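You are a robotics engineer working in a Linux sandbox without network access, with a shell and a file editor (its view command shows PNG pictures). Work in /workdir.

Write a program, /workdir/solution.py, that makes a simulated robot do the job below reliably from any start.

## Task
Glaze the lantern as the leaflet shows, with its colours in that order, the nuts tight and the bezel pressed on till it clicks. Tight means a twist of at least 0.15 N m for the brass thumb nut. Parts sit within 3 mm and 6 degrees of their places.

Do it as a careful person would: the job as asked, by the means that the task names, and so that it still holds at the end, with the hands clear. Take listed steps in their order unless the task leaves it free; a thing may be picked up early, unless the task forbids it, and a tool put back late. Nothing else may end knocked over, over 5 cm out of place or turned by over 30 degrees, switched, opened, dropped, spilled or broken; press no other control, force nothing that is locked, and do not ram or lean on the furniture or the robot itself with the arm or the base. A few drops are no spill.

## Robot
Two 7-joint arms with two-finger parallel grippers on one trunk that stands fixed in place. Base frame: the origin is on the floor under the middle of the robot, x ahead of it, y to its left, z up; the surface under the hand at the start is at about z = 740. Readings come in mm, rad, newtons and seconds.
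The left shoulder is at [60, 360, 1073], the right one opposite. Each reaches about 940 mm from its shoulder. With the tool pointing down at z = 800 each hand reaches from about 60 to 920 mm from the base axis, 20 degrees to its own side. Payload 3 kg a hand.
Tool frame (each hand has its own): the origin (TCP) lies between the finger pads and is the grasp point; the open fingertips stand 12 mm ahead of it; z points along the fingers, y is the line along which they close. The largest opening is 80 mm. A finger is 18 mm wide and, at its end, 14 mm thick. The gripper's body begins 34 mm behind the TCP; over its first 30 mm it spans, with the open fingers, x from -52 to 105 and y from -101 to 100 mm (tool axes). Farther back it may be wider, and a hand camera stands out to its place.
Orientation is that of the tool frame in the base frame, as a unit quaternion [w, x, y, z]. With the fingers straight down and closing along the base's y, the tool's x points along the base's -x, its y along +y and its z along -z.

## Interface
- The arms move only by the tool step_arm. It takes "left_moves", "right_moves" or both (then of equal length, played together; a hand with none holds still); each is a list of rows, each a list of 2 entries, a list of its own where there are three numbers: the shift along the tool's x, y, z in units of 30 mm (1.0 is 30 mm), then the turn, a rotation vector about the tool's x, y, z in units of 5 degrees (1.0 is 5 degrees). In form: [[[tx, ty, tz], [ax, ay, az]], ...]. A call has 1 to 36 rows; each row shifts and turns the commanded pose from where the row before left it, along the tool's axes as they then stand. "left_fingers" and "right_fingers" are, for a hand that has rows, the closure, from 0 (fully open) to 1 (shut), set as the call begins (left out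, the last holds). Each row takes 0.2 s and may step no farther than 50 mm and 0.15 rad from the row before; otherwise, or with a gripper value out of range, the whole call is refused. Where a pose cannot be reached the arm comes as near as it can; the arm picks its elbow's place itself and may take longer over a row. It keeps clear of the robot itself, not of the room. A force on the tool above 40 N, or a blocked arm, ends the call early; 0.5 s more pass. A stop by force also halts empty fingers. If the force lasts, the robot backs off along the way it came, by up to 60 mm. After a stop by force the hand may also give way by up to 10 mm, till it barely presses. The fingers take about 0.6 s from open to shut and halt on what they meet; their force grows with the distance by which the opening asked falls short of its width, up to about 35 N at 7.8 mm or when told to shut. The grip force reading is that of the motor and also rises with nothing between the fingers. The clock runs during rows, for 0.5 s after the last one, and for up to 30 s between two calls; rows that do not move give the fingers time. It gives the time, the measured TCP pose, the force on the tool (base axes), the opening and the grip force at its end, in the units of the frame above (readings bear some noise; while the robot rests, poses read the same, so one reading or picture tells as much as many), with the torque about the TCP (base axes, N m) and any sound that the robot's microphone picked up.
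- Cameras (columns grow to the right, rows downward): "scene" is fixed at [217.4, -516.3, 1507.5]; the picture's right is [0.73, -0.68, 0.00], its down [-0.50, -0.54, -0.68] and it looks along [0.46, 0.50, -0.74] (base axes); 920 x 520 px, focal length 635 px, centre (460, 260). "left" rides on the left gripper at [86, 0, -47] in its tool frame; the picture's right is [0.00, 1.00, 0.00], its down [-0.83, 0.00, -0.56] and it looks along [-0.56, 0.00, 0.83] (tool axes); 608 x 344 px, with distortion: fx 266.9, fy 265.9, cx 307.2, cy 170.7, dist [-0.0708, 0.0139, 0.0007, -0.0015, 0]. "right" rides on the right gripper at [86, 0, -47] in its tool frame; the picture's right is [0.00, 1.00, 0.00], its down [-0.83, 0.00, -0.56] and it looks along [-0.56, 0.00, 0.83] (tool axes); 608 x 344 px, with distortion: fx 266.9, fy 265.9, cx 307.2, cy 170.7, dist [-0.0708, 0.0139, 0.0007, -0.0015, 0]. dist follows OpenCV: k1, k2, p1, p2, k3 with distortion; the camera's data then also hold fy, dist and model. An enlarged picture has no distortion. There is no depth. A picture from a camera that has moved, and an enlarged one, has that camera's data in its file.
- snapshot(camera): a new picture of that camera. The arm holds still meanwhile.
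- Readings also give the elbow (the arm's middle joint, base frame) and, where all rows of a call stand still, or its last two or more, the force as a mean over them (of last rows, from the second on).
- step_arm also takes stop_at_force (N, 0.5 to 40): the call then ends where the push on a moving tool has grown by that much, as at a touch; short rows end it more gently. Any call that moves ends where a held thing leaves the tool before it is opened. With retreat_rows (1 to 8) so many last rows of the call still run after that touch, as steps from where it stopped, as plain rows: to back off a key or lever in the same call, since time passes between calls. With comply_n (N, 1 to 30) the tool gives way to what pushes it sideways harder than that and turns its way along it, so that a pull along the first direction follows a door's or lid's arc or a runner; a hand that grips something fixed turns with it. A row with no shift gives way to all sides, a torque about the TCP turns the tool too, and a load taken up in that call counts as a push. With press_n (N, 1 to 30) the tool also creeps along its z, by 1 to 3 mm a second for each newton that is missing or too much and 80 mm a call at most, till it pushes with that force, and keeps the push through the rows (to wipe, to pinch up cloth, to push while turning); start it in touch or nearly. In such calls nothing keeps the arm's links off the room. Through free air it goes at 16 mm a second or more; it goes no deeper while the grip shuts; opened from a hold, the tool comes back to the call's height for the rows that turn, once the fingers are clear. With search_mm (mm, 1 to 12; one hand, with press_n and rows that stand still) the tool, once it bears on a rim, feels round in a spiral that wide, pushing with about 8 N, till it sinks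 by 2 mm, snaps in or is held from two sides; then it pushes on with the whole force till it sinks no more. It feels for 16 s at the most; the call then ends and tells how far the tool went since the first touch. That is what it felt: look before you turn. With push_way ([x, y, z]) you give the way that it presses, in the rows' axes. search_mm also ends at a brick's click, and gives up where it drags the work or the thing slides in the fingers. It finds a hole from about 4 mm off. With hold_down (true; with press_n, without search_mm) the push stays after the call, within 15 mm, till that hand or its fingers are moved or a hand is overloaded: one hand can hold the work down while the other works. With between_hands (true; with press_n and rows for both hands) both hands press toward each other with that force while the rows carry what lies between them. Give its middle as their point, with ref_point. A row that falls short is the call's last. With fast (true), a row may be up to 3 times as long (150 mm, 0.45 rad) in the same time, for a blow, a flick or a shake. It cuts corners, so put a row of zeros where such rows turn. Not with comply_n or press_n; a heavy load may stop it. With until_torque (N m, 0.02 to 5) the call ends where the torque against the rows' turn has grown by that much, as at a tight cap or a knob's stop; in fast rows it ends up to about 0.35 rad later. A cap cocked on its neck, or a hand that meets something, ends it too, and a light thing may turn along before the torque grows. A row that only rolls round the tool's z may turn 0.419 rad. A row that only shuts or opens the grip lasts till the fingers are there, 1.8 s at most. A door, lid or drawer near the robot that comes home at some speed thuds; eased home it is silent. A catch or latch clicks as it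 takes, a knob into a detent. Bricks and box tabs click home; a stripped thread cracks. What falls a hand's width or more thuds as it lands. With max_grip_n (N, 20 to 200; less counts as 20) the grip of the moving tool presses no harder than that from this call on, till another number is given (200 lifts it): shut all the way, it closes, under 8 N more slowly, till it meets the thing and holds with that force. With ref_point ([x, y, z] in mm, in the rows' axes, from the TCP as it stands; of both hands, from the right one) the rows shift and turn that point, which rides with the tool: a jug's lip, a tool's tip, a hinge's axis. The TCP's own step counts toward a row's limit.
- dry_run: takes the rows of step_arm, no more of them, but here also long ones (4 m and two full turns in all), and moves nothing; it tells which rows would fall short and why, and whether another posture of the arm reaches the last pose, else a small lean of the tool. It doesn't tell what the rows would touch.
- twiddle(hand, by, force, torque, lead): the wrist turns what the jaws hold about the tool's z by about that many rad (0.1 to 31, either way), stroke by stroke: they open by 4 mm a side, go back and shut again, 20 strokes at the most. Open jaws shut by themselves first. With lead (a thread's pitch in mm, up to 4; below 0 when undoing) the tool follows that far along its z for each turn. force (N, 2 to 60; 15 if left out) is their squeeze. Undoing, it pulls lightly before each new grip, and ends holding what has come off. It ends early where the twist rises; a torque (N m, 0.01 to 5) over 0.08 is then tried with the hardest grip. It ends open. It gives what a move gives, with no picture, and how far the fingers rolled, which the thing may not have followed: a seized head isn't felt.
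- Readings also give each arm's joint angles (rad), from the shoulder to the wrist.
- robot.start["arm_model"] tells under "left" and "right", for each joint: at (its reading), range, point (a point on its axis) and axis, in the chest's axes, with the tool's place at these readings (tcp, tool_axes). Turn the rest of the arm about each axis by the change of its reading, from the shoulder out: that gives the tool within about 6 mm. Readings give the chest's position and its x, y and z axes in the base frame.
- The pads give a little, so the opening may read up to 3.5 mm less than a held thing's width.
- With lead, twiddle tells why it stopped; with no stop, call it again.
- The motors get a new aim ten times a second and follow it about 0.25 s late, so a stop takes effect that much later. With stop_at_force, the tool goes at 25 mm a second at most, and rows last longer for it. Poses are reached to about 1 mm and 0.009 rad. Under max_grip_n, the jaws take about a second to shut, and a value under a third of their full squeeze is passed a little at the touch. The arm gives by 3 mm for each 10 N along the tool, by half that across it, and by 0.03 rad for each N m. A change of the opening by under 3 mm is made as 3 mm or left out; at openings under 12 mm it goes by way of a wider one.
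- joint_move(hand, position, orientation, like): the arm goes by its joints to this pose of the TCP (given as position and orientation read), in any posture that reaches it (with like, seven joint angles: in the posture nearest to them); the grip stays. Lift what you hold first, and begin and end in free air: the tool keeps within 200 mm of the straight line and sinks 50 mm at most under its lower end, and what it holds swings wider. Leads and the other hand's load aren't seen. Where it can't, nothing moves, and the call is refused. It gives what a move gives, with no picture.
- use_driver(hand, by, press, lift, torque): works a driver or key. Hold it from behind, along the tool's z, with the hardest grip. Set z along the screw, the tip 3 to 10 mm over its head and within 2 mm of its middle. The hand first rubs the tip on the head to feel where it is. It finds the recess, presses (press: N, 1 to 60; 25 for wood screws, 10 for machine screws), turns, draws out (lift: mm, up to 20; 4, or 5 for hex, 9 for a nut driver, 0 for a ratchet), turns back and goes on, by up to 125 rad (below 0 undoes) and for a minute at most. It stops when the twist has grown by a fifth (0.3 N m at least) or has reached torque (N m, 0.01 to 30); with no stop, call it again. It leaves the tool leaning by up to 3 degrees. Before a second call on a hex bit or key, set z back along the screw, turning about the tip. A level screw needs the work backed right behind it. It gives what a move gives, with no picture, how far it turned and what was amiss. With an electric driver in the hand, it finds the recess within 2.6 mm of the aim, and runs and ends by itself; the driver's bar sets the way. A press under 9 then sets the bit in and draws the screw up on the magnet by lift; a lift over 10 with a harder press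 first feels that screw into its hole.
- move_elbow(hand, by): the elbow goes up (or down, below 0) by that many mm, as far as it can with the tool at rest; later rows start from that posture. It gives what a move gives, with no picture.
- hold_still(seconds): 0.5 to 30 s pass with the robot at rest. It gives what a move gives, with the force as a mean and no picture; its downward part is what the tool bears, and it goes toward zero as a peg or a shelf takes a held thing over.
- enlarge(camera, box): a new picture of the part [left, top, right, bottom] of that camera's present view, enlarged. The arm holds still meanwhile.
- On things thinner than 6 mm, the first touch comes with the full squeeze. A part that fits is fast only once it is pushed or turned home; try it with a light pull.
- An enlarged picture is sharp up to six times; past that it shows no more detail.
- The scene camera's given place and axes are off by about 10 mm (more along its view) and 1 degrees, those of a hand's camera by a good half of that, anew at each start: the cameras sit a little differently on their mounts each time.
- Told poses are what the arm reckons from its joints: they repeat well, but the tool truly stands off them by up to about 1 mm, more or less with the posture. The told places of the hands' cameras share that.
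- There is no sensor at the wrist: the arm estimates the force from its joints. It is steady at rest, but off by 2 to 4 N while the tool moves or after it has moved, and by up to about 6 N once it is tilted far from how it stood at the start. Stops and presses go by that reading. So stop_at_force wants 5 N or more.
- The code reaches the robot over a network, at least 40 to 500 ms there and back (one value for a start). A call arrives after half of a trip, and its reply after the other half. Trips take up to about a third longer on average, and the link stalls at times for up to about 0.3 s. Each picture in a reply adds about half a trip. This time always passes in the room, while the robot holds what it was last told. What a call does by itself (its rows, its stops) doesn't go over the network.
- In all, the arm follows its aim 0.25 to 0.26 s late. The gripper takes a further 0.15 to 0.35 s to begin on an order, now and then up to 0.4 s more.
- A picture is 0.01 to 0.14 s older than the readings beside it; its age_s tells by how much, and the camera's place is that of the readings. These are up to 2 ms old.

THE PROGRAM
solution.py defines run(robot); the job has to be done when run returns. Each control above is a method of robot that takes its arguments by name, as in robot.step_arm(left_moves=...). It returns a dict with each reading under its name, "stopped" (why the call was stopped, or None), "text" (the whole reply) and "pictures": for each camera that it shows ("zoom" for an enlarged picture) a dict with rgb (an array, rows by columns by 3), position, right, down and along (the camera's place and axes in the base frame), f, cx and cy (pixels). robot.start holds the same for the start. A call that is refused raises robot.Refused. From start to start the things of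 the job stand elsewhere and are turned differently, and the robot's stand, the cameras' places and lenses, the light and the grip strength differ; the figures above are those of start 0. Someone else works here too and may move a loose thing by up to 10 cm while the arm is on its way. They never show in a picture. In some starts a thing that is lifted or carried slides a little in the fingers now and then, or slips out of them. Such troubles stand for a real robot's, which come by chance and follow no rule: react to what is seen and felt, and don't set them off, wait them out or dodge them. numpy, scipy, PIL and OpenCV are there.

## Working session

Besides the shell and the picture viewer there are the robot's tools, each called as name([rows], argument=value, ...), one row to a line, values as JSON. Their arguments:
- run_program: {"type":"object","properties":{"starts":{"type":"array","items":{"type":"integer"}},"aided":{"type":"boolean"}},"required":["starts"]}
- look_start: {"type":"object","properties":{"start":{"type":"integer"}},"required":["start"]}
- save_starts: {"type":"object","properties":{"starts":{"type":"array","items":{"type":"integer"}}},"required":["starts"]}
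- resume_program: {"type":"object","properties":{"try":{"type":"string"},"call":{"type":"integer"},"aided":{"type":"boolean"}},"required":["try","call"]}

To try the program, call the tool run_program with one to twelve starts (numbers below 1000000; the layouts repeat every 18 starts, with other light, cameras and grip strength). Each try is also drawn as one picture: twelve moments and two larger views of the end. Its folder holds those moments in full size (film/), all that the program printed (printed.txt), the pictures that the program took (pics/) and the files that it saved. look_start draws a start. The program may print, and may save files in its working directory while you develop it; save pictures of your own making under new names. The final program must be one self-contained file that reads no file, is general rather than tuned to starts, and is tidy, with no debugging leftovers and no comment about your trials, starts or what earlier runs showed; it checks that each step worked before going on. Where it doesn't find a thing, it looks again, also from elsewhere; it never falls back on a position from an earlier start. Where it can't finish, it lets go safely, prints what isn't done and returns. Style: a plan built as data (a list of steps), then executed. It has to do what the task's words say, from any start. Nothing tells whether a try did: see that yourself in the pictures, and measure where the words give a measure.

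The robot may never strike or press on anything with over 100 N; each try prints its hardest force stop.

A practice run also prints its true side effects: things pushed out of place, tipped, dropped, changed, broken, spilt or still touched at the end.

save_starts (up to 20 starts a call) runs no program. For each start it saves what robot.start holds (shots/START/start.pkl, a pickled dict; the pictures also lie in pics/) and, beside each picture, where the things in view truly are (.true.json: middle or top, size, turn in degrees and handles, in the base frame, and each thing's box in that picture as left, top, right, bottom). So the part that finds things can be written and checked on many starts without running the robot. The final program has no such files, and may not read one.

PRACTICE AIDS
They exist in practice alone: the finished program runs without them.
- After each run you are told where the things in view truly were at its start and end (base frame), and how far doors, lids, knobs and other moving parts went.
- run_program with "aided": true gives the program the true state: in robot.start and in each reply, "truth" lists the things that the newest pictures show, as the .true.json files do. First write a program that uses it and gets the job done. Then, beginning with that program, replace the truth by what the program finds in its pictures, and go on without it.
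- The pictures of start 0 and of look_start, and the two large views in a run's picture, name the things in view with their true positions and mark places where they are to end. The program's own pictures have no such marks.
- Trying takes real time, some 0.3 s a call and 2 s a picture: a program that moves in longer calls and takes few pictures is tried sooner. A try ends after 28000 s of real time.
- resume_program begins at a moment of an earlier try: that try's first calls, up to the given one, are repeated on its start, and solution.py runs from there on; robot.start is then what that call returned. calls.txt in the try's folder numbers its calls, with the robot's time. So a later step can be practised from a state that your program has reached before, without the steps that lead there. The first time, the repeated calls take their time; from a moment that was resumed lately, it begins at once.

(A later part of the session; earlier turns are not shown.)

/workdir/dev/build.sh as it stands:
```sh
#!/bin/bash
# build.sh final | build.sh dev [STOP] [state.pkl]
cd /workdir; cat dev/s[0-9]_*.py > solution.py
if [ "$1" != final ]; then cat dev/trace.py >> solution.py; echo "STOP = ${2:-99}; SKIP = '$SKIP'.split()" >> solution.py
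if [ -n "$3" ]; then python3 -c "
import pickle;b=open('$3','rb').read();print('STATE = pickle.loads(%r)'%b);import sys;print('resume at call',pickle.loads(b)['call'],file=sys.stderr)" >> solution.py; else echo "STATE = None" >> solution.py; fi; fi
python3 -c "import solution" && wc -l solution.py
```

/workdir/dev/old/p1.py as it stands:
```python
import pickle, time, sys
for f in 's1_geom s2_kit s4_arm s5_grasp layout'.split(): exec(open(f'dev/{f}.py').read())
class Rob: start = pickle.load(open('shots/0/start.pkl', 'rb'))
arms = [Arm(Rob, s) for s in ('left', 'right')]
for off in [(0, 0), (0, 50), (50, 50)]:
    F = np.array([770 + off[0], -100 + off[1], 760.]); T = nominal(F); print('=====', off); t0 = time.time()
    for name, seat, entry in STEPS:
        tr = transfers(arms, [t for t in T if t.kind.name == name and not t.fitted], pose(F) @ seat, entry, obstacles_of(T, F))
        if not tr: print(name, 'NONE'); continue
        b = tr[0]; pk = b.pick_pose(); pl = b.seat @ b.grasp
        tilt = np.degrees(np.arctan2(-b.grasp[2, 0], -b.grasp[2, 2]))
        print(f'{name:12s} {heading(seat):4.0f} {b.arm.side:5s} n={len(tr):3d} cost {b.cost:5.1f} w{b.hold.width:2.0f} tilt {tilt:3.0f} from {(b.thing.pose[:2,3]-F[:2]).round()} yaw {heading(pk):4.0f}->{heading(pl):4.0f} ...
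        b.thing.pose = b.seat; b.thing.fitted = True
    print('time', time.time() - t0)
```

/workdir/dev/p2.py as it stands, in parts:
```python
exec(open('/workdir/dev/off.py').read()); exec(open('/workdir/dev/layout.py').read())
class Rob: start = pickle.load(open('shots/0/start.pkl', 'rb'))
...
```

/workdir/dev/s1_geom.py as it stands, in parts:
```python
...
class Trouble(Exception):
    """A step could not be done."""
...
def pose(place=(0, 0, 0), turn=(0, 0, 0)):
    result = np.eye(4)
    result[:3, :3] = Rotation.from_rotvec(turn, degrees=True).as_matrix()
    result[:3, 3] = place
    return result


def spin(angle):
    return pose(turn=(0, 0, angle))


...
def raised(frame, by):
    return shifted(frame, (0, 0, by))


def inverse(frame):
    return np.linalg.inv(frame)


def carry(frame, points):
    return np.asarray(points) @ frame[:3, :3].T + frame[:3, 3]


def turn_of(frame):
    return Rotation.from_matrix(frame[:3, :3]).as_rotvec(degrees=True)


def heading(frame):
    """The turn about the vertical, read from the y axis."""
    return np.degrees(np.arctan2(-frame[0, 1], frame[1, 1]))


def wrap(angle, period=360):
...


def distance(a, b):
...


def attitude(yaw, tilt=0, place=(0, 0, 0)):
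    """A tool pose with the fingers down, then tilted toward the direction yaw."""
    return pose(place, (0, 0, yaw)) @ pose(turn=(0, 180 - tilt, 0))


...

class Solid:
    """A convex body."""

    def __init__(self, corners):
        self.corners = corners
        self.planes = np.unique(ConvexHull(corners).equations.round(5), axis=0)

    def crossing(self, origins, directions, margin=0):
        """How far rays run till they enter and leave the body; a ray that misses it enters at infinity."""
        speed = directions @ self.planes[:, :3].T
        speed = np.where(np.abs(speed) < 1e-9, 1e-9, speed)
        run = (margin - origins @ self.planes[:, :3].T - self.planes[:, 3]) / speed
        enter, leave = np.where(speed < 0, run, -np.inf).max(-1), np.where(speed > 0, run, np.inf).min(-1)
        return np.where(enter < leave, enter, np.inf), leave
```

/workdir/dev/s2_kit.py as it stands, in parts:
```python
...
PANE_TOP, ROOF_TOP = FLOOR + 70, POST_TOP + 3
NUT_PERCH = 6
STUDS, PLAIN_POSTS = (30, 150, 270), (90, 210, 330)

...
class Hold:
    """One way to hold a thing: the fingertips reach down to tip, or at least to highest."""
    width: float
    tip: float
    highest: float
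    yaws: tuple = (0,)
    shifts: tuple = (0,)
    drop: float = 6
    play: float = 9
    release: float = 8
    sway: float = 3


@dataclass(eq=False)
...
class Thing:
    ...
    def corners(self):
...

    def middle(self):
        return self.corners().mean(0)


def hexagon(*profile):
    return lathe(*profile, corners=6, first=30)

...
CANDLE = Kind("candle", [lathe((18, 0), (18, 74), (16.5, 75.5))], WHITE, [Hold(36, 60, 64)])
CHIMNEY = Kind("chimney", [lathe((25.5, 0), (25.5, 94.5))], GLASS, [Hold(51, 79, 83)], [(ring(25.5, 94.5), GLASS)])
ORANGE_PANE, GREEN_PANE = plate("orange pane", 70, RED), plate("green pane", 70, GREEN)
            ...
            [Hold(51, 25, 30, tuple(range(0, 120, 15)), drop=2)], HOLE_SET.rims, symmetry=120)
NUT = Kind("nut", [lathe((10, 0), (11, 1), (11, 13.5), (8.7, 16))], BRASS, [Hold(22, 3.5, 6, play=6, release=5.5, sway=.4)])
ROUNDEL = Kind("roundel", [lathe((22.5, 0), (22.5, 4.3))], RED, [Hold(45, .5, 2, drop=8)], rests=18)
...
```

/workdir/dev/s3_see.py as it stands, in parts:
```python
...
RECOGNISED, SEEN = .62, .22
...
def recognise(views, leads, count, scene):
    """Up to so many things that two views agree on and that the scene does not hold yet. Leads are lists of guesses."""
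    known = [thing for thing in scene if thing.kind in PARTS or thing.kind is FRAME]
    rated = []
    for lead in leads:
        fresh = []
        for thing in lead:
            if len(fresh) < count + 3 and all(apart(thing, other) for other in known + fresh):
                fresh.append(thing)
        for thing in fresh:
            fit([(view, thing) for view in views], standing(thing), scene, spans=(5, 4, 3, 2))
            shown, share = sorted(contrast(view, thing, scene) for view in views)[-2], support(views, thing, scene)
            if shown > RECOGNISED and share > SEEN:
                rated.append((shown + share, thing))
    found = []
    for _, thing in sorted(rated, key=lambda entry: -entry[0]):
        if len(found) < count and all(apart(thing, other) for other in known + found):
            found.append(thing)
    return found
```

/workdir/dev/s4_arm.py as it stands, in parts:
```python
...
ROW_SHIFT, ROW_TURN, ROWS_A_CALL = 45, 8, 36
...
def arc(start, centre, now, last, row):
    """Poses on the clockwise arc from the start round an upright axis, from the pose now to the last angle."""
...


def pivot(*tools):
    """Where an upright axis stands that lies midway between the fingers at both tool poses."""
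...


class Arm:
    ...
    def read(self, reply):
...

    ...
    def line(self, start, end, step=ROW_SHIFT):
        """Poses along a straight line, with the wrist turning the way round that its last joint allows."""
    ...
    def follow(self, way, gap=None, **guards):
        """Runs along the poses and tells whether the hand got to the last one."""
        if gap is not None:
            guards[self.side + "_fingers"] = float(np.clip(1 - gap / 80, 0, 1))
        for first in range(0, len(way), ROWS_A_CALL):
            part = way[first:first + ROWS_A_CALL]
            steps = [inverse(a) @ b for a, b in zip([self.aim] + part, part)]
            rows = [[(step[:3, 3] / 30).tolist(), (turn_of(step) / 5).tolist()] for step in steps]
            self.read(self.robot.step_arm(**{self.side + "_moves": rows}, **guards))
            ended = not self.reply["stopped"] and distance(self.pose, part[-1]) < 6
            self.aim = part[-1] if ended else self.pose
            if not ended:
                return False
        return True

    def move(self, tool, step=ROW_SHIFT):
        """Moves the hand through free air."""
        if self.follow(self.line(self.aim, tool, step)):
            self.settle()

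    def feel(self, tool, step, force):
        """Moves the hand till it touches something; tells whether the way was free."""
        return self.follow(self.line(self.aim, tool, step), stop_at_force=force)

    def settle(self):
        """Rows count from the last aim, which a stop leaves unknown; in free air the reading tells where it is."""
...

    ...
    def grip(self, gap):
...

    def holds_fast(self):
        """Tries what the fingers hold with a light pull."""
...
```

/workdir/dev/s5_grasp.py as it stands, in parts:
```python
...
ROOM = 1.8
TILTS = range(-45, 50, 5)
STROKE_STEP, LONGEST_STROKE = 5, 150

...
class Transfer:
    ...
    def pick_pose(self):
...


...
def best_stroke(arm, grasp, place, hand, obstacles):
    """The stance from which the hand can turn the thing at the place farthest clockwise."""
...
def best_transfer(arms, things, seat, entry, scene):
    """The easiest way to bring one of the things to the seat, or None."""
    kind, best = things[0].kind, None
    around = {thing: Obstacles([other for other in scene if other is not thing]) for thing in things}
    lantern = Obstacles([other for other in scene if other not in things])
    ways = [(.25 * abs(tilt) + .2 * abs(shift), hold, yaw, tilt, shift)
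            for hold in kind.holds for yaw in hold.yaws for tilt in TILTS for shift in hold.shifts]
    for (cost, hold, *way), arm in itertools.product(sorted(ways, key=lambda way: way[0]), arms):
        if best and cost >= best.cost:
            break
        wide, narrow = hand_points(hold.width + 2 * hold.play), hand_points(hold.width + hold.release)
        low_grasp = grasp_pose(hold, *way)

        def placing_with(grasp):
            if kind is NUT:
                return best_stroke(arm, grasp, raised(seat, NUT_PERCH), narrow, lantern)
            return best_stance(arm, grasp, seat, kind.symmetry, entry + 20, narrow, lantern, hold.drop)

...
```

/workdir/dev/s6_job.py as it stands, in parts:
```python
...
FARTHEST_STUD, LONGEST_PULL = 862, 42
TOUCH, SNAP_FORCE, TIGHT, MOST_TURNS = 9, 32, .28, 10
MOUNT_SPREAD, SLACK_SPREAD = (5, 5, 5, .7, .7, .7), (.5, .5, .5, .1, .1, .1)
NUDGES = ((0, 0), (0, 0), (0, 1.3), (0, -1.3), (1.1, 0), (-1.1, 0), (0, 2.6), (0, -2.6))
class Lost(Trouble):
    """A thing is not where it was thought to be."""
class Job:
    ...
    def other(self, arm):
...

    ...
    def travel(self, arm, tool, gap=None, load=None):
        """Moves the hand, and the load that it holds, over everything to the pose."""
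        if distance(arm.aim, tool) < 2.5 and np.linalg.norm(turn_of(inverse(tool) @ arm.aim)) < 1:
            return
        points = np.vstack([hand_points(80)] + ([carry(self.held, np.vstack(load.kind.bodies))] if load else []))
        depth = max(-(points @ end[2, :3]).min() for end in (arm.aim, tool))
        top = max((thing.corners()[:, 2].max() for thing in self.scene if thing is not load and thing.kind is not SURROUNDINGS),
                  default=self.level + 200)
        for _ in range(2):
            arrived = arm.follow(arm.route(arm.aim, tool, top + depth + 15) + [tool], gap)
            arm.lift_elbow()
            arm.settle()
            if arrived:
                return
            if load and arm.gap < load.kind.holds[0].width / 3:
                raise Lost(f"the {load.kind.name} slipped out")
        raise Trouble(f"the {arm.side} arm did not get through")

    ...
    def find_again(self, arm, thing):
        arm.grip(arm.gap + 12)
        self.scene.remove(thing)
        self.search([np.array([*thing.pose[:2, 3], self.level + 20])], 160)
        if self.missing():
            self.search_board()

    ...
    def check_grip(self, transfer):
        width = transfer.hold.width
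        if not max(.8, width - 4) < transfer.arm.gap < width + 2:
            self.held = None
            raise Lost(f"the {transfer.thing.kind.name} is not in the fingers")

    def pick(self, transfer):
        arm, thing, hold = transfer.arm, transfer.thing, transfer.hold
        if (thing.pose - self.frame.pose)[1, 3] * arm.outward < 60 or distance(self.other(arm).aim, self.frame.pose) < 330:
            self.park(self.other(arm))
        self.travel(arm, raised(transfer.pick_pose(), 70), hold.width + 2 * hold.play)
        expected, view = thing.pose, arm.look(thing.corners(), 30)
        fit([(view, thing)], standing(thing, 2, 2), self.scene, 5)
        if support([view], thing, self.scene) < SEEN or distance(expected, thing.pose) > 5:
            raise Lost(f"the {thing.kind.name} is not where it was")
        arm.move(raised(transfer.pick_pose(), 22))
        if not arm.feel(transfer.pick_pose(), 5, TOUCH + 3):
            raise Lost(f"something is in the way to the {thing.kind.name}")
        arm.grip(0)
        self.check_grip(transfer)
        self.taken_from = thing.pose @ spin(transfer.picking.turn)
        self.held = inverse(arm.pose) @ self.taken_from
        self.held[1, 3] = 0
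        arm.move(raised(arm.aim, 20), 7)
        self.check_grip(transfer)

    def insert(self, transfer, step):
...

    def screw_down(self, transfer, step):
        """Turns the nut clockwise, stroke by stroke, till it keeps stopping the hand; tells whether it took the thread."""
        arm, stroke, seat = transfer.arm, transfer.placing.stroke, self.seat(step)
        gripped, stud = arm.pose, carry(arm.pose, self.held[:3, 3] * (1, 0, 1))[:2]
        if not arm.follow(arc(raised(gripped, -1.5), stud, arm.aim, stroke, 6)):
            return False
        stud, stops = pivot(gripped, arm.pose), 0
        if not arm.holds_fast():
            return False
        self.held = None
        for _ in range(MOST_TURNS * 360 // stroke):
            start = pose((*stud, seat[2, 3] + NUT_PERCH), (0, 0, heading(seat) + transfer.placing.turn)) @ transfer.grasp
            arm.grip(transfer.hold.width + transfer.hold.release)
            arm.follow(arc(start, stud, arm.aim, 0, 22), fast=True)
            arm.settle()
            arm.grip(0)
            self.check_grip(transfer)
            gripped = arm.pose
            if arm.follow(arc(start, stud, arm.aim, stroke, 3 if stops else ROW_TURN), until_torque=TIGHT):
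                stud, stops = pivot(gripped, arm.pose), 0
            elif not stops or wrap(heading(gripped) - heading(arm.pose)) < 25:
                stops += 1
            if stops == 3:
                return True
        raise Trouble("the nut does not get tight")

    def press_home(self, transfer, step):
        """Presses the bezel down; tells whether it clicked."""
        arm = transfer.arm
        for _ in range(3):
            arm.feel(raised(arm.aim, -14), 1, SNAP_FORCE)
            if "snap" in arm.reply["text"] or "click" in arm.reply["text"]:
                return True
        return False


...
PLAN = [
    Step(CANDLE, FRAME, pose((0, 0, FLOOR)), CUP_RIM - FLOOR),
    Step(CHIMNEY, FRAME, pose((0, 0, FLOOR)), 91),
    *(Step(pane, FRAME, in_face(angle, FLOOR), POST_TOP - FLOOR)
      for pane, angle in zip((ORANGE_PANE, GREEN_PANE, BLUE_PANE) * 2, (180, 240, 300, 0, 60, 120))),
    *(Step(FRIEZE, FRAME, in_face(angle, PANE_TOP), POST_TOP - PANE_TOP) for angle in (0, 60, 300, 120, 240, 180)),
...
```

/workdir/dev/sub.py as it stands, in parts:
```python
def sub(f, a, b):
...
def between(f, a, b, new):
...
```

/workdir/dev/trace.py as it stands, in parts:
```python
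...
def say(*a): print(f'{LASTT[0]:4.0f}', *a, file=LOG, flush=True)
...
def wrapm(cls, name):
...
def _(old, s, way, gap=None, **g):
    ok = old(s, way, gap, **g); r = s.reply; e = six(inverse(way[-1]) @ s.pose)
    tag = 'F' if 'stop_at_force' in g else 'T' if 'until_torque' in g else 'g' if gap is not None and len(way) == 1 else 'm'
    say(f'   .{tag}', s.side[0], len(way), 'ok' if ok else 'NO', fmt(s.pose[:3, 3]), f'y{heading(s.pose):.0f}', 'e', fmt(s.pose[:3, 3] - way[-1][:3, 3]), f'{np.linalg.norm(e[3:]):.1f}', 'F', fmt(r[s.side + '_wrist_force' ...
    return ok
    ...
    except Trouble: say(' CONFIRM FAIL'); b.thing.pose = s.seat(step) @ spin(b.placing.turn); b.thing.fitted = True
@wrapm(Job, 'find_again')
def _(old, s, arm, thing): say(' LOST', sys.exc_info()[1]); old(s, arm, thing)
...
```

```bash
cd /workdir/runs; cat 013_start0/log.txt 2>/dev/null | cut -c1-200 | tail -60 || cat 013_start0/printed.txt | tail -50
```

```text
turn4      t 78 w 114 r p [ 767.5 -167.4  899.8] e [-2.7  2.3  0.4] yaw -60.0 F [-8.   0.4  2. ] T [0.24 0.19 0.12] gap 20.5 g 18.1  
turn5      t 85 w 140 r p [ 771.3 -166.9  900. ] e [1.1 2.8 1. ] yaw -58.9 F [4.1 3.9 0.1] T [0.45 0.35 0.31] gap 20.5 g 18.0  
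turn6      t 93 w 163 r p [ 768.7 -164.   899.4] e [-1.5  5.7  0.7] yaw -58.8 F [-4.3  6.3 -1.2] T [0.76 0.04 1.  ] gap 20.8 g 20.8  
turn7      t 101 w 195 r p [ 769.3 -164.8  900.2] e [-0.9  4.9  1.8] yaw -58.4 F [-2.8  6.8  2.4] T [0.28 0.09 0.74] gap 20.5 g 19.8  
turn8      t 108 w 225 r p [ 768.4 -163.3  899.9] e [-1.8  6.4  1.9] yaw -59.0 F [-1.3  6.   1.5] T [0.48 0.35 0.62] gap 20.5 g 20.8  
turn9      t 117 w 261 r p [ 767.4 -160.3  898.9] e [-2.6  9.2  0.4] yaw -59.6 F [-7.7 13.   2.2] T [0.45 0.05 0.23] gap 17.8 g 20.5  
turn10     t 125 w 307 r p [ 767.6 -160.3  898.7] e [-4.2 12.4  0.6] yaw -58.9 F [-4.4 11.9  1.4] T [0.14 0.11 0.07] gap 18.2 g 20.0  
turn11     t 132 w 354 r p [ 767.8 -170.4  898. ] e [ 2.8 -7.5 -0.6] yaw -59.7 F [-7.8 -4.2  0.4] T [0.14 0.12 0.06] gap 20.5 g 17.9  
turn12     t 141 w 401 r p [ 768.8 -172.3  899.8] e [-0.1 -8.2 -0.7] yaw -59.1 F [-7.  -6.4  3.9] T [0.13 0.22 0.08] gap 20.8 g 17.1  
    Tz [0.1, 0.1, 0.1] ['left_mean force: [1.18, -1.43, -2.59]', 'right_mean force: [-5.79, -6.36, 3.8]']
grip       t 150 w 445 r p [ 768.4 -164.6  900.8] e [0. 0. 0.] yaw 60.3 F [-2.2  6.3  2.8] T [ 0.32  0.27 -0.18] gap 20.5 g 21.0  
turn13     t 155 w 480 r p [ 768.4 -171.6  899.9] e [ 0.  -7.  -0.9] yaw -59.3 F [-7.7 -4.1  4.1] T [0.08 0.16 0.08] gap 20.5 g 21.2  
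    Tz [0.08, 0.07, 0.08] ['left_mean force: [0.75, -0.7, -1.94]', 'right_mean force: [-6.8, -3.55, 4.62]']
grip       t 163 w 525 r p [ 769.  -164.5  900.5] e [0. 0. 0.] yaw 60.3 F [-2.   6.1  3.3] T [ 0.46  0.37 -0.2 ] gap 20.5 g 20.5  
turn14     t 167 w 557 r p [ 768.7 -172.1  900.1] e [-0.3 -7.6 -0.4] yaw -59.5 F [-5.6 -4.4  4.2] T [-0.1   0.2   0.05] gap 20.5 g 20.6  
    Tz [0.06, 0.05, 0.07] ['left_mean force: [0.57, -0.86, -2.0]', 'right_mean force: [-4.96, -4.27, 4.21]']
[('lantern roof', [725.0, -111.0, 895.0], -54.0)]
grip       t 176 w 595 r p [ 769.1 -164.   900.6] e [0. 0. 0.] yaw 60.0 F [0.5 7.9 4. ] T [ 0.51  0.28 -0.17] gap 20.8 g 20.9  
turn15     t 180 w 624 r p [ 768.6 -171.8  900. ] e [-0.5 -7.8 -0.6] yaw -59.7 F [-5.  -4.7  3.8] T [-0.12  0.23 -0.07] gap 20.5 g 20.3  
    Tz [-0.06, -0.07, -0.05] ['left_mean force: [1.11, -1.32, -2.21]', 'right_mean force: [-4.04, -4.03, 3.91]']
[('lantern roof', [725.0, -112.0, 895.0], -54.0)]
grip       t 189 w 665 r p [ 768.3 -165.5  900.7] e [0. 0. 0.] yaw 60.4 F [-3.2  5.3  5.6] T [ 0.4   0.37 -0.11] gap 20.5 g 21.5  
turn16     t 194 w 693 r p [ 768.6 -171.3  900.1] e [ 0.3 -5.8 -0.6] yaw -59.3 F [-5.3 -2.9  3.2] T [ 0.14  0.32 -0.03] gap 20.5 g 21.1  
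    Tz [0.0, -0.02, 0.0] ['left_mean force: [1.67, -1.77, -2.09]', 'right_mean force: [-5.06, -2.87, 2.93]']
[('lantern roof', [725.0, -112.0, 895.0], -54.0)]
grip       t 202 w 731 r p [ 769.8 -163.4  900.6] e [ 1.5  2.1 -0.1] yaw 60.2 F [3.  8.7 2.2] T [ 0.55  0.32 -0.46] gap 21.1 g 17.0  
turn17     t 207 w 761 r p [ 768.4 -171.7  899.1] e [ 0.1 -6.2 -1.6] yaw -59.3 F [-8.6 -3.9  4.3] T [-0.13  0.38  0.17] gap 20.5 g 19.2  
    Tz [0.19, 0.19, 0.21] ['left_mean force: [2.06, -2.67, -2.21]', 'right_mean force: [-8.64, -3.58, 4.73]']
[('lantern roof', [725.0, -112.0, 895.0], -54.0)]
grip       t 215 w 803 r p [ 769.6 -164.1  900.5] e [0. 0. 0.] yaw 60.0 F [1.4 7.8 4.7] T [ 0.59  0.2  -0.69] gap 21.1 g 17.2  
turn18     t 220 w 825 r p [ 768.8 -172.3  899.7] e [-0.8 -8.2 -0.8] yaw -59.6 F [-5.9 -6.2  4.6] T [0.14 0.17 0.11] gap 21.1 g 20.1  
    Tz [0.11, 0.11, 0.11] ['left_mean force: [2.09, -2.69, -1.52]', 'right_mean force: [-5.86, -5.61, 4.72]']
[('lantern roof', [725.0, -112.0, 895.0], -54.0)]
grip       t 228 w 860 r p [ 768.8 -165.5  901. ] e [0. 0. 0.] yaw 60.5 F [-3.9  5.3  5.2] T [0.18 0.5  0.02] gap 20.5 g 20.8  
turn19     t 233 w 883 r p [ 768.9 -173.9  899. ] e [ 0.1 -8.4 -2. ] yaw -59.4 F [-6.5 -7.9  4.8] T [0.05 0.38 0.1 ] gap 21.4 g 20.7  
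    Tz [0.05, 0.04, 0.02] ['left_mean force: [2.01, -3.01, -2.43]', 'right_mean force: [-6.46, -7.97, 4.85]']
[('lantern roof', [725.0, -113.0, 895.0], -54.0)]
grip       t 242 w 912 r p [ 769.4 -164.3  901. ] e [0. 0. 0.] yaw 60.7 F [2.  7.8 3.6] T [0.23 0.31 0.05] gap 20.8 g 20.6  
turn20     t 246 w 929 r p [ 769.  -174.1  901.2] e [-0.4 -9.8  0.2] yaw -59.1 F [-5.9 -8.4  5.3] T [0.07 0.17 0.04] gap 21.4 g 20.3  
    Tz [0.05, -0.02, 0.01] ['left_mean force: [2.83, -2.05, -1.98]', 'right_mean force: [-5.43, -7.49, 5.38]']
[('lantern roof', [725.0, -113.0, 895.0], -54.0)]
grip       t 255 w 967 r p [ 769.5 -164.4  901.4] e [0. 0. 0.] yaw 60.9 F [2.2 8.3 2.6] T [0.24 0.24 0.13] gap 20.8 g 21.0  
turn21     t 260 w 984 r p [ 769.1 -173.5  900.9] e [-0.4 -9.1 -0.5] yaw -59.1 F [-7.7 -6.7  7.5] T [0.04 0.41 0.13] gap 21.4 g 21.2  
    Tz [0.11, 0.12, 0.13] ['left_mean force: [2.88, -2.63, -2.34]', 'right_mean force: [-6.25, -6.56, 6.82]']
[('lantern roof', [725.0, -113.0, 895.0], -54.0)]
grip       t 268 w 1021 r p [ 769.7 -164.1  901.2] e [0. 0. 0.] yaw 60.9 F [-0.6  8.9  5. ] T [-0.12  0.08  0.1 ] gap 20.8 g 17.7  
hard       t 270 w 1028 r p [ 769.7 -164.1  901.2] e [0. 0. 0.] yaw 60.7 F [1.4 8.  2.6] T [0.01 0.24 0.13] gap 20.5 g 34.1  
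    Tz [0.09, 0.04, 0.07, 0.1] ['left_mean force: [1.52, -2.03, -2.1]', 'right_mean force: [0.36, 7.45, 3.5]']
more0.2    t 276 w 1055 r p [ 770.  -164.6  901.4] e [0. 0. 0.] yaw 58.0 F [-1.   0.  -0.6] T [0.09 0.12 0.16] gap 20.1 g 32.6 stopped in row 4 (right hand): the torque grew by the amount asked; the c
    Tz [0.16, 0.14, 0.19] ['left_mean force: [1.55, -2.2, -2.22]', 'right_mean force: [-0.93, -0.46, -1.29]']
more0.3    t 283 w 1086 r p [ 769.5 -165.3  902.8] e [0. 0. 0.] yaw 57.6 F [ 1.9 -0.9 -0.7] T [0.23 0.26 0.16] gap 20.1 g 34.8 stopped in row 3 (right hand): the torque grew by the amount asked; the c
    Tz [0.2, 0.22, 0.31] ['left_mean force: [1.53, -2.23, -2.19]', 'right_mean force: [1.06, -0.93, -0.76]']
more0.45   t 290 w 1113 r p [ 769.5 -165.3  903.1] e [0. 0. 0.] yaw 56.6 F [0.3 1.  0.4] T [-0.06  0.28  0.24] gap 20.1 g 35.0 stopped in row 3 (right hand): the torque grew by the amount asked; the c
    Tz [0.24, 0.22, 0.16] ['left_mean force: [1.51, -2.25, -2.18]', 'right_mean force: [0.42, 1.03, 0.05]']
more0.6    t 302 w 1157 r p [ 770.5 -166.8  903.4] e [ 1.  -1.5  0.3] yaw 36.8 F [ 3.  -4.4 -1.4] T [ 0.08 -0.02  0.26] gap 20.5 g 34.4  
    Tz [0.26, 0.13, 0.11] ['left_mean force: [1.57, -2.23, -2.2]', 'right_mean force: [3.15, -4.37, -1.29]']
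more0.8    t 313 w 1194 r p [ 770.7 -168.1  903.2] e [ 1.2 -2.8  0.1] yaw 17.0 F [ 2.8 -4.  -1.5] T [0.19 0.07 0.52] gap 20.1 g 35.1  
    Tz [0.34, 0.24, 0.22] ['left_mean force: [1.67, -2.26, -2.56]', 'right_mean force: [2.78, -3.96, -1.58]']
open       t 321 w 1211 r p [ 770.7 -168.2  903.2] e [ 1.2 -2.9  0.1] yaw 16.7 F [-0.2 -0.2 -1.4] T [0.14 0.06 0.16] gap 30.0 g 0.1  
[{'name': 'lantern roof', 'centre': [725.0, -113.0, 895.0], 'size': [174.0, 151.0, 38.0], 'yaw': -54.0, 'tilt': 0, 'foot_top_z': [876.0, 915.0]}]
```

```bash
cd /workdir; for r in 018_start0 018_start12 018_start5 019_start23 019_start25 019_start27 019_start32 019_start49; do echo "--- $r"; grep -n -B5 -m2 LOST runs/$r/log.txt | grep -v -E 'sup|pick d' | sed -e "s# j \[[^]]*\]##" -e 's/  */ /g' | cut -c1-190; done
```

```text
--- 018_start0
321- 491 == 15 nut -0 right cost 28 w22 tilt 20 drop 0.0 stroke 95 from [-151 -54] call 291 wall 1411
322- 499 .m l 13 ok [598.3 560.1 1028.9] y0 e [-1.7 0.1 0.4] 0.3 F [0 -3 -3] Tz 0.06 gap 0.0 
323- 501 .m r 9 ok [620.2 -155.3 846.0] y60 e [0.4 0.0 0.1] 0.3 F [-2 -1 -1] Tz 0.15 gap 34.3 
326: 501 LOST the nut is not where it was
--
336- 520 .F r 5 ok [620.3 -100.5 775.8] y45 e [0.2 0.5 -0.2] 0.1 F [-0 -1 -1] Tz 0.16 gap 34.0 
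337- 522 .g r 1 ok [620.4 -100.5 776.0] y45 e [0.3 0.5 -0.0] 0.1 F [-0 -0 -1] Tz 0.15 gap 21.1 
338- 523 .m r 3 ok [620.1 -101.0 795.9] y45 e [0.0 0.0 -0.1] 0.1 F [-0 0 -4] Tz 0.08 gap 21.1 
340- 524 .m r 12 NO [620.1 -101.3 910.3] y45 e [-211.5 -36.0 -4.9] 25.3 F [1 -0 -2] Tz -0.05 gap 0.0 row 4 (right hand): the held thing left the tool; the commanded pose is now the
341: 524 LOST the nut slipped out
--- 018_start12
40- 120 .m l 2 ok [751.5 252.2 857.2] y-60 e [0.8 0.2 0.1] 0.2 F [-0 1 0] Tz 0.11 gap 54.5 
41- 122 .F l 5 ok [751.1 252.3 835.8] y-60 e [0.4 0.3 0.7] 0.2 F [0 1 -0] Tz 0.15 gap 54.5 
42- 124 .g l 1 ok [750.9 252.4 835.7] y-60 e [0.2 0.4 0.6] 0.2 F [0 2 -0] Tz 0.14 gap 34.9 
43- 126 .m l 3 NO [750.3 252.2 855.4] y-60 e [-0.4 0.2 0.3] 0.2 F [0 1 -2] Tz -0.02 gap 3.9 row 3 (left hand): the held thing left the tool; the commanded pose is now the 
45: 126 LOST the candle is not in the fingers
--
503-1018 .g r 1 ok [828.9 -21.2 901.4] y69 e [-0.2 -4.6 -0.6] 0.7 F [-1 5 0] Tz -0.01 gap 20.2 
504-1020 .T r 12 NO [823.6 -16.5 902.5] y17 e [-4.4 -2.7 0.5] 37.8 F [-0 2 0] Tz 0.00 gap 16.0 row 8 (right hand): the held thing left the tool; the commanded pose is now the
505-1022 .g r 1 ok [824.3 -16.8 901.4] y17 e [0.7 -0.3 -1.1] 0.2 F [-1 2 0] Tz 0.06 gap 27.9 
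506-1023 .m r 3 NO [832.6 -17.9 907.0] y69 e [3.5 -1.3 5.0] 0.7 F [8 2 7] Tz -0.05 gap 28.1 
507-1025 .g r 1 ok [831.6 -19.2 907.5] y69 e [-1.0 -1.3 0.5] 0.6 F [5 -3 8] Tz 0.04 gap 16.8 
508:1025 LOST the nut is not in the fingers
--- 018_start5
326- 560 .m r 2 ok [619.8 -255.5 799.9] y60 e [0.7 0.1 0.6] 0.2 F [1 -0 1] Tz -0.07 gap 33.8 
327- 562 .F r 5 ok [619.1 -256.2 777.4] y60 e [-0.0 -0.6 0.1] 0.2 F [-1 2 2] Tz -0.01 gap 33.8 
328- 563 .g r 1 ok [619.1 -256.2 777.3] y60 e [-0.0 -0.6 0.0] 0.4 F [-0 2 2] Tz 0.00 gap 21.1 
329- 564 .m r 3 ok [618.9 -255.4 796.9] y60 e [-0.2 0.2 -0.4] 0.4 F [0 -1 -1] Tz -0.09 gap 13.9 
331: 564 LOST the nut is not in the fingers
--
497- 911 .F r 5 NO [709.8 -163.8 903.3] y-160 e [-0.4 0.3 3.7] 0.1 F [-0 1 1] Tz -0.04 gap 20.5 row 5 (right hand): the force on the tool changed by as much as was asked; the 
498- 915 .T r 14 ok [711.2 -165.3 903.1] y95 e [0.5 0.9 1.5] 0.3 F [-1 0 6] Tz -0.02 gap 20.5 
499- 917 .g r 1 ok [711.1 -165.3 903.1] y95 e [0.4 0.9 1.5] 0.3 F [1 0 1] Tz 0.02 gap 27.6 
500- 919 .m r 5 ok [711.8 -165.4 901.8] y-159 e [1.6 -1.3 0.2] 0.7 F [2 -2 1] Tz 0.00 gap 27.9 
501- 920 .g r 1 ok [710.9 -163.1 901.6] y-160 e [0.7 1.0 0.0] 0.3 F [1 2 0] Tz -0.06 gap 16.7 
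502: 920 LOST the nut is not in the fingers
--- 019_start23
41- 106 .m r 2 ok [749.7 101.2 855.3] y30 e [0.2 0.3 -0.0] 0.2 F [-0 -1 -2] Tz -0.01 gap 53.5 
42- 108 .F r 5 ok [749.9 100.7 834.0] y30 e [0.4 -0.2 0.7] 0.2 F [-1 -1 -1] Tz 0.04 gap 53.5 
43- 109 .g r 1 ok [749.9 100.7 834.1] y30 e [0.4 -0.2 0.8] 0.2 F [-1 -1 -1] Tz 0.03 gap 34.6 
44- 111 .m r 3 NO [749.3 100.7 853.6] y30 e [-0.2 -0.2 0.3] 0.2 F [-1 -0 -1] Tz -0.04 gap 5.2 row 3 (right hand): the held thing left the tool; the commanded pose is now the
46: 111 LOST the candle is not in the fingers
--- 019_start25
64- 137 .g l 1 ok [841.8 182.2 852.3] y-60 e [0.1 0.1 -0.6] 0.3 F [1 1 -1] Tz -0.11 gap 50.4 
65- 139 .m l 3 ok [841.7 182.0 872.2] y-60 e [0.0 -0.1 -0.7] 0.3 F [-1 1 -4] Tz -0.07 gap 50.4 
67- 140 HEARD ['heard: thud']
68- 140 .m l 13 NO [827.5 126.7 993.6] y-60 e [58.1 224.4 23.2] 0.4 F [-1 -0 -0] Tz -0.04 gap 14.8 row 5 (left hand): the held thing left the tool; the commanded pose is now the 
69: 140 LOST the chimney slipped out
--- 019_start27
108- 194 .m r 2 ok [618.7 -155.4 800.0] y60 e [0.2 0.1 0.1] 0.4 F [0 2 -0] Tz -0.02 gap 34.3 
109- 196 .F r 5 ok [618.4 -154.8 778.4] y60 e [-0.1 0.7 0.5] 0.2 F [0 4 1] Tz -0.01 gap 34.3 
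110- 197 .g r 1 ok [618.5 -155.3 778.3] y60 e [0.0 0.2 0.4] 0.2 F [1 2 2] Tz 0.01 gap 21.1 
111- 198 .m r 3 NO [618.2 -155.0 798.2] y60 e [-0.3 0.5 0.3] 0.2 F [0 3 -2] Tz -0.01 gap 0.0 row 3 (right hand): the held thing left the tool; the commanded pose is now the
113: 198 LOST the nut is not in the fingers
--- 019_start32
417- 775 .g r 1 ok [714.5 -1.7 904.0] y-114 e [1.6 -1.2 0.0] 0.8 F [-2 0 4] Tz 0.06 gap 20.4 
418- 779 .T r 18 ok [713.4 8.3 903.6] y127 e [-1.7 0.7 1.5] 22.5 F [1 0 7] Tz 0.07 gap 20.4 
419- 781 .g r 1 ok [713.4 8.3 903.5] y127 e [-1.7 0.7 1.4] 22.3 F [2 -3 1] Tz 0.08 gap 27.5 
420- 783 .m r 6 ok [711.1 -4.1 903.0] y-118 e [-1.8 -4.5 0.9] 21.8 F [-15 -8 7] Tz -0.26 gap 25.8 
421- 784 .g r 1 NO [713.8 -7.3 907.6] y-118 e [2.7 -3.2 4.6] 0.6 F [-11 -15 16] Tz 0.30 gap 0.0 
422: 784 LOST the nut is not in the fingers
--
440- 834 .F l 5 ok [605.1 46.1 776.4] y-120 e [0.4 0.3 -0.2] 0.2 F [2 2 0] Tz 0.10 gap 34.0 
441- 835 .g l 1 ok [607.1 45.3 776.9] y-120 e [2.4 -0.5 0.3] 0.4 F [8 0 -1] Tz 0.00 gap 20.7 
442- 836 .m l 3 NO [606.7 45.5 780.4] y-120 e [2.0 -0.3 -16.2] 0.4 F [5 -0 -2] Tz 0.00 gap 20.7 row 3 (left hand): the force on the tool passed its limit at 40 N (the readings
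444- 838 .m l 10 NO [705.6 -13.6 924.9] y-140 e [0.6 -0.3 8.4] 0.7 F [1 3 12] Tz 0.12 gap 2.4 
445: 838 LOST the nut slipped out
--- 019_start49
132- 266 .m r 10 ok [671.1 -106.2 847.3] y60 e [-0.7 -0.1 0.2] 0.4 F [-1 -0 -2] Tz -0.09 gap 34.3 
134- 267 .m r 2 ok [669.8 -104.4 799.6] y60 e [0.1 0.0 0.2] 0.4 F [-1 0 -2] Tz -0.09 gap 34.3 
135- 269 .F r 5 NO [669.8 -105.1 791.3] y60 e [0.1 -0.7 13.9] 0.4 F [-0 -0 -1] Tz -0.02 gap 34.3 row 5 (right hand): the force on the tool changed by as much as was asked; the 
137: 269 LOST something is in the way to the nut
--
311- 579 .m l 2 ok [670.4 -50.5 799.8] y-30 e [0.9 -0.0 0.3] 0.2 F [-1 -1 -0] Tz 0.14 gap 33.9 
312- 581 .F l 5 ok [669.1 -50.3 777.3] y-30 e [-0.4 0.2 -0.2] 0.2 F [-0 -2 0] Tz 0.31 gap 33.9 
313- 582 .g l 1 ok [669.0 -50.4 777.6] y-30 e [-0.5 0.1 0.1] 0.4 F [1 -3 1] Tz 0.36 gap 20.7 
314- 584 .m l 3 NO [669.3 -50.6 797.5] y-30 e [-0.2 -0.1 0.0] 0.4 F [-2 -2 -0] Tz 0.10 gap 0.0 row 3 (left hand): the held thing left the tool; the commanded pose is now the 
316: 584 LOST the nut is not in the fingers
```

```bash
cd /workdir/dev; cat sub.py; cp -r /workdir/dev /workdir/dev_bak_0300 2>/dev/null; cat > /tmp/e1.py <<'E'
exec(open('/workdir/dev/sub.py').read())
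import os; os.chdir('/workdir/dev')
sub('s2_kit.py', "NUT_PERCH = 6\n", "NUT_PERCH, NUT_GRIP = 6, 6.5\n")
sub('s2_kit.py', "    sway: float = 3\n", "    sway: float = 3\n    tilts: range = range(-45, 50, 5)\n")
sub('s2_kit.py', "BRASS, [Hold(22, 3.5, 6, play=6, release=5.5, sway=.4)])", "BRASS,\n           [Hold(22, 2, 5, play=6, release=5.5, sway=.4, tilts=range(0, 30, 5))])")
sub('s2_kit.py', "[Hold(51, 79, 83)]", "[Hold(51, 75, 83)]")
sub('s5_grasp.py', "TILTS = range(-45, 50, 5)\n", "")
sub('s5_grasp.py', "for tilt in TILTS for", "for tilt in hold.tilts for")
sub('s5_grasp.py', "return best_stroke(arm, grasp, raised(seat, NUT_PERCH), narrow, lantern)", "return best_stroke(arm, low_grasp, raised(seat, NUT_GRIP - hold.tip), narrow, lantern)")
sub('s1_geom.py', "def attitude(", '''def angle_between(a, b):
    return np.linalg.norm(turn_of(inverse(a) @ b))


def attitude(''')
sub('s1_geom.py', "float)\n\n\n\nclass Solid", "float)\n\n\nclass Solid")
sub('s1_geom.py', "    def crossing(self", '''    def contains(self, point):
        return np.all(self.planes @ np.r_[point, 1] < 0)

    def crossing(self''')
sub('s2_kit.py', "    def middle(self):\n        return self.corners().mean(0)\n", '''    def middle(self):
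        return self.corners().mean(0)

    def contains(self, point):
        return any(solid.contains(carry(inverse(self.pose), point)) for solid in self.kind.solids)
''')
sub('s3_see.py', "            if shown > RECOGNISED and share > SEEN:\n", "            if shown > RECOGNISED and share > SEEN and not any(other.contains(thing.middle()) for other in scene):\n")
sub('s4_arm.py', '''ended = not self.reply["stopped"] and distance(self.pose, part[-1]) < 6''', '''ended = not self.reply["stopped"] and max(distance(self.pose, part[-1]), angle_between(self.pose, part[-1])) < 6''')
between('s4_arm.py', "    def move(self, tool", "    def feel(", '''    def move(self, tool, step=ROW_SHIFT):
        """Moves the hand through free air; tells whether it got there."""
        arrived = self.follow(self.line(self.aim, tool, step))
        self.settle()
        return arrived

''')
sub('s6_job.py', "np.linalg.norm(turn_of(inverse(tool) @ arm.aim)) < 1", "angle_between(arm.aim, tool) < 1")
sub('s6_job.py', '''        if not arm.feel(transfer.pick_pose(), 5, TOUCH + 3):
            raise Lost''', '''        if not any(arm.feel(transfer.pick_pose(), 5, TOUCH + 3) or distance(arm.pose, transfer.pick_pose()) < 3
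                   for _ in range(2)):
            raise Lost''')
sub('s6_job.py', '''        arm.move(raised(arm.aim, 20), 7)
        self.check_grip(transfer)
''', '''        lifted = arm.move(raised(arm.aim, 20), 7)
        self.check_grip(transfer)
        if not lifted:
            raise Lost(f"what the fingers hold is not a loose {thing.kind.name}")
''')
between('s6_job.py', "    def screw_down(", "    def press_home(", '''    def screw_down(self, transfer, step):
        """Turns the nut clockwise, stroke by stroke, till it keeps stopping the hand; tells whether it took the thread."""
        arm, hold, stroke, seat = transfer.arm, transfer.hold, transfer.placing.stroke, self.seat(step)
        gripped, stud = arm.pose, carry(arm.pose, self.held[:3, 3] * (1, 0, 1))[:2]
        if not arm.follow(arc(raised(gripped, -1.5), stud, arm.aim, stroke, 6)):
            return False
        stud, turned, stops = pivot(gripped, arm.pose), stroke, 0
        if not arm.holds_fast():
            return False
        self.held, level = None, seat[2, 3] + NUT_GRIP - hold.tip - transfer.picking.lift
        for _ in range(MOST_TURNS * 360 // stroke):
            start = pose((*stud, level), (0, 0, heading(seat) + transfer.placing.turn)) @ transfer.grasp
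            arm.grip(hold.width + hold.release)
            arm.follow(arc(start, stud, arm.aim, 0, 22), fast=True)
            arm.settle()
            arm.grip(0)
            if not hold.fits(arm.gap):
                raise Trouble("the fingers miss the nut on its stud")
            gripped, nearly_home = arm.pose, turned > FREE_TURNS * 360
            free = arm.follow(arc(start, stud, arm.aim, stroke, 3 if stops else ROW_TURN),
                              until_torque=TIGHT if nearly_home else JAMMED)
            angle = (heading(gripped) - heading(arm.pose) + 20) % 360 - 20
            turned += angle
            if free:
                stud, stops = pivot(gripped, arm.pose), 0
            elif not stops or angle < 25:
                stops += 1
            if stops == 3:
                return True
        raise Trouble("the nut does not get tight")

''')
sub('s6_job.py', "TOUCH, SNAP_FORCE, TIGHT, MOST_TURNS = 9, 32, .28, 10\n", "TOUCH, SNAP_FORCE, TIGHT, JAMMED = 9, 32, .28, .42\nFREE_TURNS, MOST_TURNS = 4.5, 11\n")
sub('s6_job.py', '''        width = transfer.hold.width
        if not max(.8, width - 4) < transfer.arm.gap < width + 2:
''', '''        if not transfer.hold.fits(transfer.arm.gap):
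''')
sub('s2_kit.py', "    tilts: range = range(-45, 50, 5)\n", '''    tilts: range = range(-45, 50, 5)

    def fits(self, gap):
        return max(.8, self.width - 4) < gap < self.width + 2
''')
sub('s6_job.py', "        arm.grip(arm.gap + 12)\n", "        arm.grip(arm.gap + 12)\n        arm.move(raised(arm.aim, 30), 10)\n")
sub('trace.py', "f'Tz {s.torque[2]:.2f} gap {s.gap}'", "f'Tz {s.torque[2]:.2f} Tt {-s.torque @ s.pose[:3, 2]:.2f} gap {s.gap}'")
sub('trace.py', "@wrapm(Job, 'find_again')", '''_screw = Job.screw_down
def screw(s, b, step):
    try: ok = _screw(s, b, step)
    except Trouble as t: say(' SCREW FAIL', t); ok = True
    if ok:
        arm = b.arm; tt = lambda: -arm.torque @ arm.pose[:3, 2]; out = []
        for k in range(2):
            arm.grip(27.5); here = arm.aim; c = carry(here, (inverse(b.grasp))[:3, 3])[:2]
            st = pose((*c, 0), (0, 0, wrap(heading(s.seat(step) @ spin(b.placing.turn) @ b.grasp) - heading(here)))) @ pose((*-c, 0)) @ here
            arm.follow(arc(st, c, arm.aim, 0, 8)); arm.settle(); arm.grip(0); t0 = tt()
            arm.follow(arc(st, c, arm.aim, 15, 3)); t1 = tt(); g = arm.reply[arm.side + '_grasp_force']
            arm.grip(27.5); out.append(f'{t0:.2f} {t1:.2f} {tt():.2f} g{g}')
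        say(' PROOF', out)
    return ok
for _s in PLAN:
    if _s.fasten is _screw: _s.fasten = screw
@wrapm(Job, 'find_again')''')
E
python3 /tmp/e1.py && ./build.sh dev; cat p2.py 2>/dev/null | head -30; ls
```

```text
def sub(f, a, b):
    f = '/workdir/dev/' + f; s = open(f).read(); assert s.count(a) == 1, (f, a, s.count(a)); open(f, 'w').write(s.replace(a, b))
def between(f, a, b, new):
    f = '/workdir/dev/' + f; s = open(f).read(); i = s.index(a); j = s.index(b, i + 1) if b else len(s); open(f, 'w').write(s[:i] + new + s[j:])
1317 solution.py
exec(open('/workdir/dev/off.py').read()); exec(open('/workdir/dev/layout.py').read())
class Rob: start = pickle.load(open('shots/0/start.pkl', 'rb'))
arms = [Arm(Rob, s) for s in ('left', 'right')]
F=np.array(eval(sys.argv[1])+(760.,)); 
T=nominal(F)[:2]+[Thing(ROOF,pose(F+(0,0,POST_TOP)))]
ob=Obstacles(T); hold=NUT.holds[0]; hand=hand_points(27.5)
seat=pose(F+polar(70,30,ROOF_TOP+NUT_PERCH))
for arm in arms:
  print(arm.side,'bearing',round(arm.bearing(seat[:3,3])))
  for tilt in (-45,-40,-35,-30,20,25,30,35,40,45):
    g=raised(grasp_pose(hold,0,tilt,0),2.5); row=''
    b=arm.bearing(seat[:3,3])+(180 if tilt<0 else 0)
    for d in range(-70,71,10):
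        tool=seat@spin(b+d)@g; row+=f' {arm.stretch(tool):3.0f}/{min(ob.lift(carry(tool,hand)),99):<2.0f}' if abs(arm.twist(tool))<150 else '   --  '
    print(f'{tilt:3d}',row)
ba0.py
base.py
build.sh
cal009.pkl
core0.py
dbg.py
e1.py
e10.py
e11.py
e2.py
e3.py
e4.py
e5.py
e6.py
e7.py
e8.py
e9.py
ids.py
kin.py
layout.py
lg.sh
m1.py
m2.py
meas.py
mont.py
off.py
old
ortho.py
p1.py
p2.py
p3.py
s0_head.py
s1_geom.py
s2_kit.py
s3_see.py
s4_arm.py
s5_grasp.py
s6_job.py
st1.py
st2.py
sub.py
t1.py
t2.py
t3.py
t4.py
t5.py
t6.py
t7.py
t8.py
tq.py
trace.py
v1.py
v2.py
```

```bash
cd /workdir; cat dev/p1.py; cat dev/kin.py | head -40
```

```text
import pickle, time, sys
for f in 's1_geom s2_kit s3_see s4_arm s5_grasp layout'.split(): exec(open(f'dev/{f}.py').read())
class Rob: start = pickle.load(open('shots/0/start.pkl', 'rb'))
arms = [Arm(Rob, s) for s in ('left', 'right')]
for off in eval(sys.argv[1]):
    F = np.array([770 + off[0], -100 + off[1], 760.]); T = nominal(F); print('=====', off); t0 = time.time()
    for kind, seat, entry in eval(sys.argv[2]):
        b = best_transfer(arms, [t for t in T if t.kind is kind and not t.fitted], pose(F) @ seat, entry, T)
        if not b: print(kind.name, 'NONE'); t = [t for t in T if t.kind is kind and not t.fitted][0]; t.pose = pose(F) @ seat; t.fitted = True; continue
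        pk = b.pick_pose(); st = pose(F) @ seat @ spin(b.placing.turn); pl = st @ b.grasp
        tilt = np.degrees(np.arctan2(-b.grasp[2, 0], -b.grasp[2, 2]))
        if b.cost > float(sys.argv[3]): print(f'{kind.name[:7]:7s} {heading(seat):4.0f} {b.arm.side[0]} c{b.cost:3.0f} w{b.hold.width:2.0f} tilt {tilt:3.0f} from {(b.thing.pose[:2,3]-F[:2]).round()} yaw {heading(pk):4.0f}->{heading(pl):4.0f} str {b.arm.stretch(pk):.0f} {b.arm.stretch(pl):.0f} drop {b.placing.lift:.1f} stroke {b.placing.stroke} g {b.grasp[:3,3].round()}')
        b.thing.pose = st; b.thing.fitted = True
    print('time', round(time.time() - t0))
import numpy as np, pickle
from scipy.spatial.transform import Rotation as Rot
class Kin:
    def __init__(s, start, side):
        m = start['arm_model'][side]
        s.at = np.array(m['at']); s.rng = np.array(m['range'])
        s.c = np.array(start['chest position'])
        s.pt = np.array(m['point']) + s.c; s.ax = np.array(m['axis']); s.ax /= np.linalg.norm(s.ax, axis=1)[:, None]
        s.tcp = np.array(m['tcp']) + s.c; s.R0 = np.array(m['tool_axes']).T
    def fk(s, q):
        R, t = np.eye(3), np.zeros(3); P, A = [], []
        for i in range(7):
            p, a = R @ s.pt[i] + t, R @ s.ax[i]
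            P.append(p); A.append(a)
            M = Rot.from_rotvec(a * (q[i] - s.at[i])).as_matrix()
            R, t = M @ R, M @ (t - p) + p
        return R @ s.tcp + t, R @ s.R0, np.array(P), np.array(A)
if __name__ == '__main__':
    d = pickle.load(open('shots/0/start.pkl', 'rb'))
    k = Kin(d, 'right')
    for q, p in (([0.286, 0.853, 0.101, 1.007, -0.08, 1.288, 0.375], [786.1, -99.7, 982.9]), ([0.271, 1.052, 0.101, 0.562, -0.024, 1.714, 0.326], [772.2, -122.8, 1005.2]), ([0.33, 0.555, 0.01, 1.632, -0.374, 0.482, 0.625], [789.7, -109.8, 1001.1])):
        t, R, P, A = k.fk(q); print(t - p, np.linalg.norm(P[4] - P[0]))
    for j4 in (0.1, .3, .467, .56, .7, .8, 1.0):
        t, R, P, A = k.fk([0, 0, 0, j4, 0, 1, 0]); print(j4, np.linalg.norm(P[4] - P[0]), R.T @ (P[4] - t))
    t, R, P, A = k.fk([0, 0, 0, 0, 0, 0, 0]); print(np.round(t), np.round(R, 2), np.round(P), np.round(A, 2))
    k = Kin(d, 'left')
    t, R, P, A = k.fk([0, 0, 0, 0, 0, 0, 0]); print(np.round(t), np.round(R, 2), np.round(P), np.round(A, 2))
```

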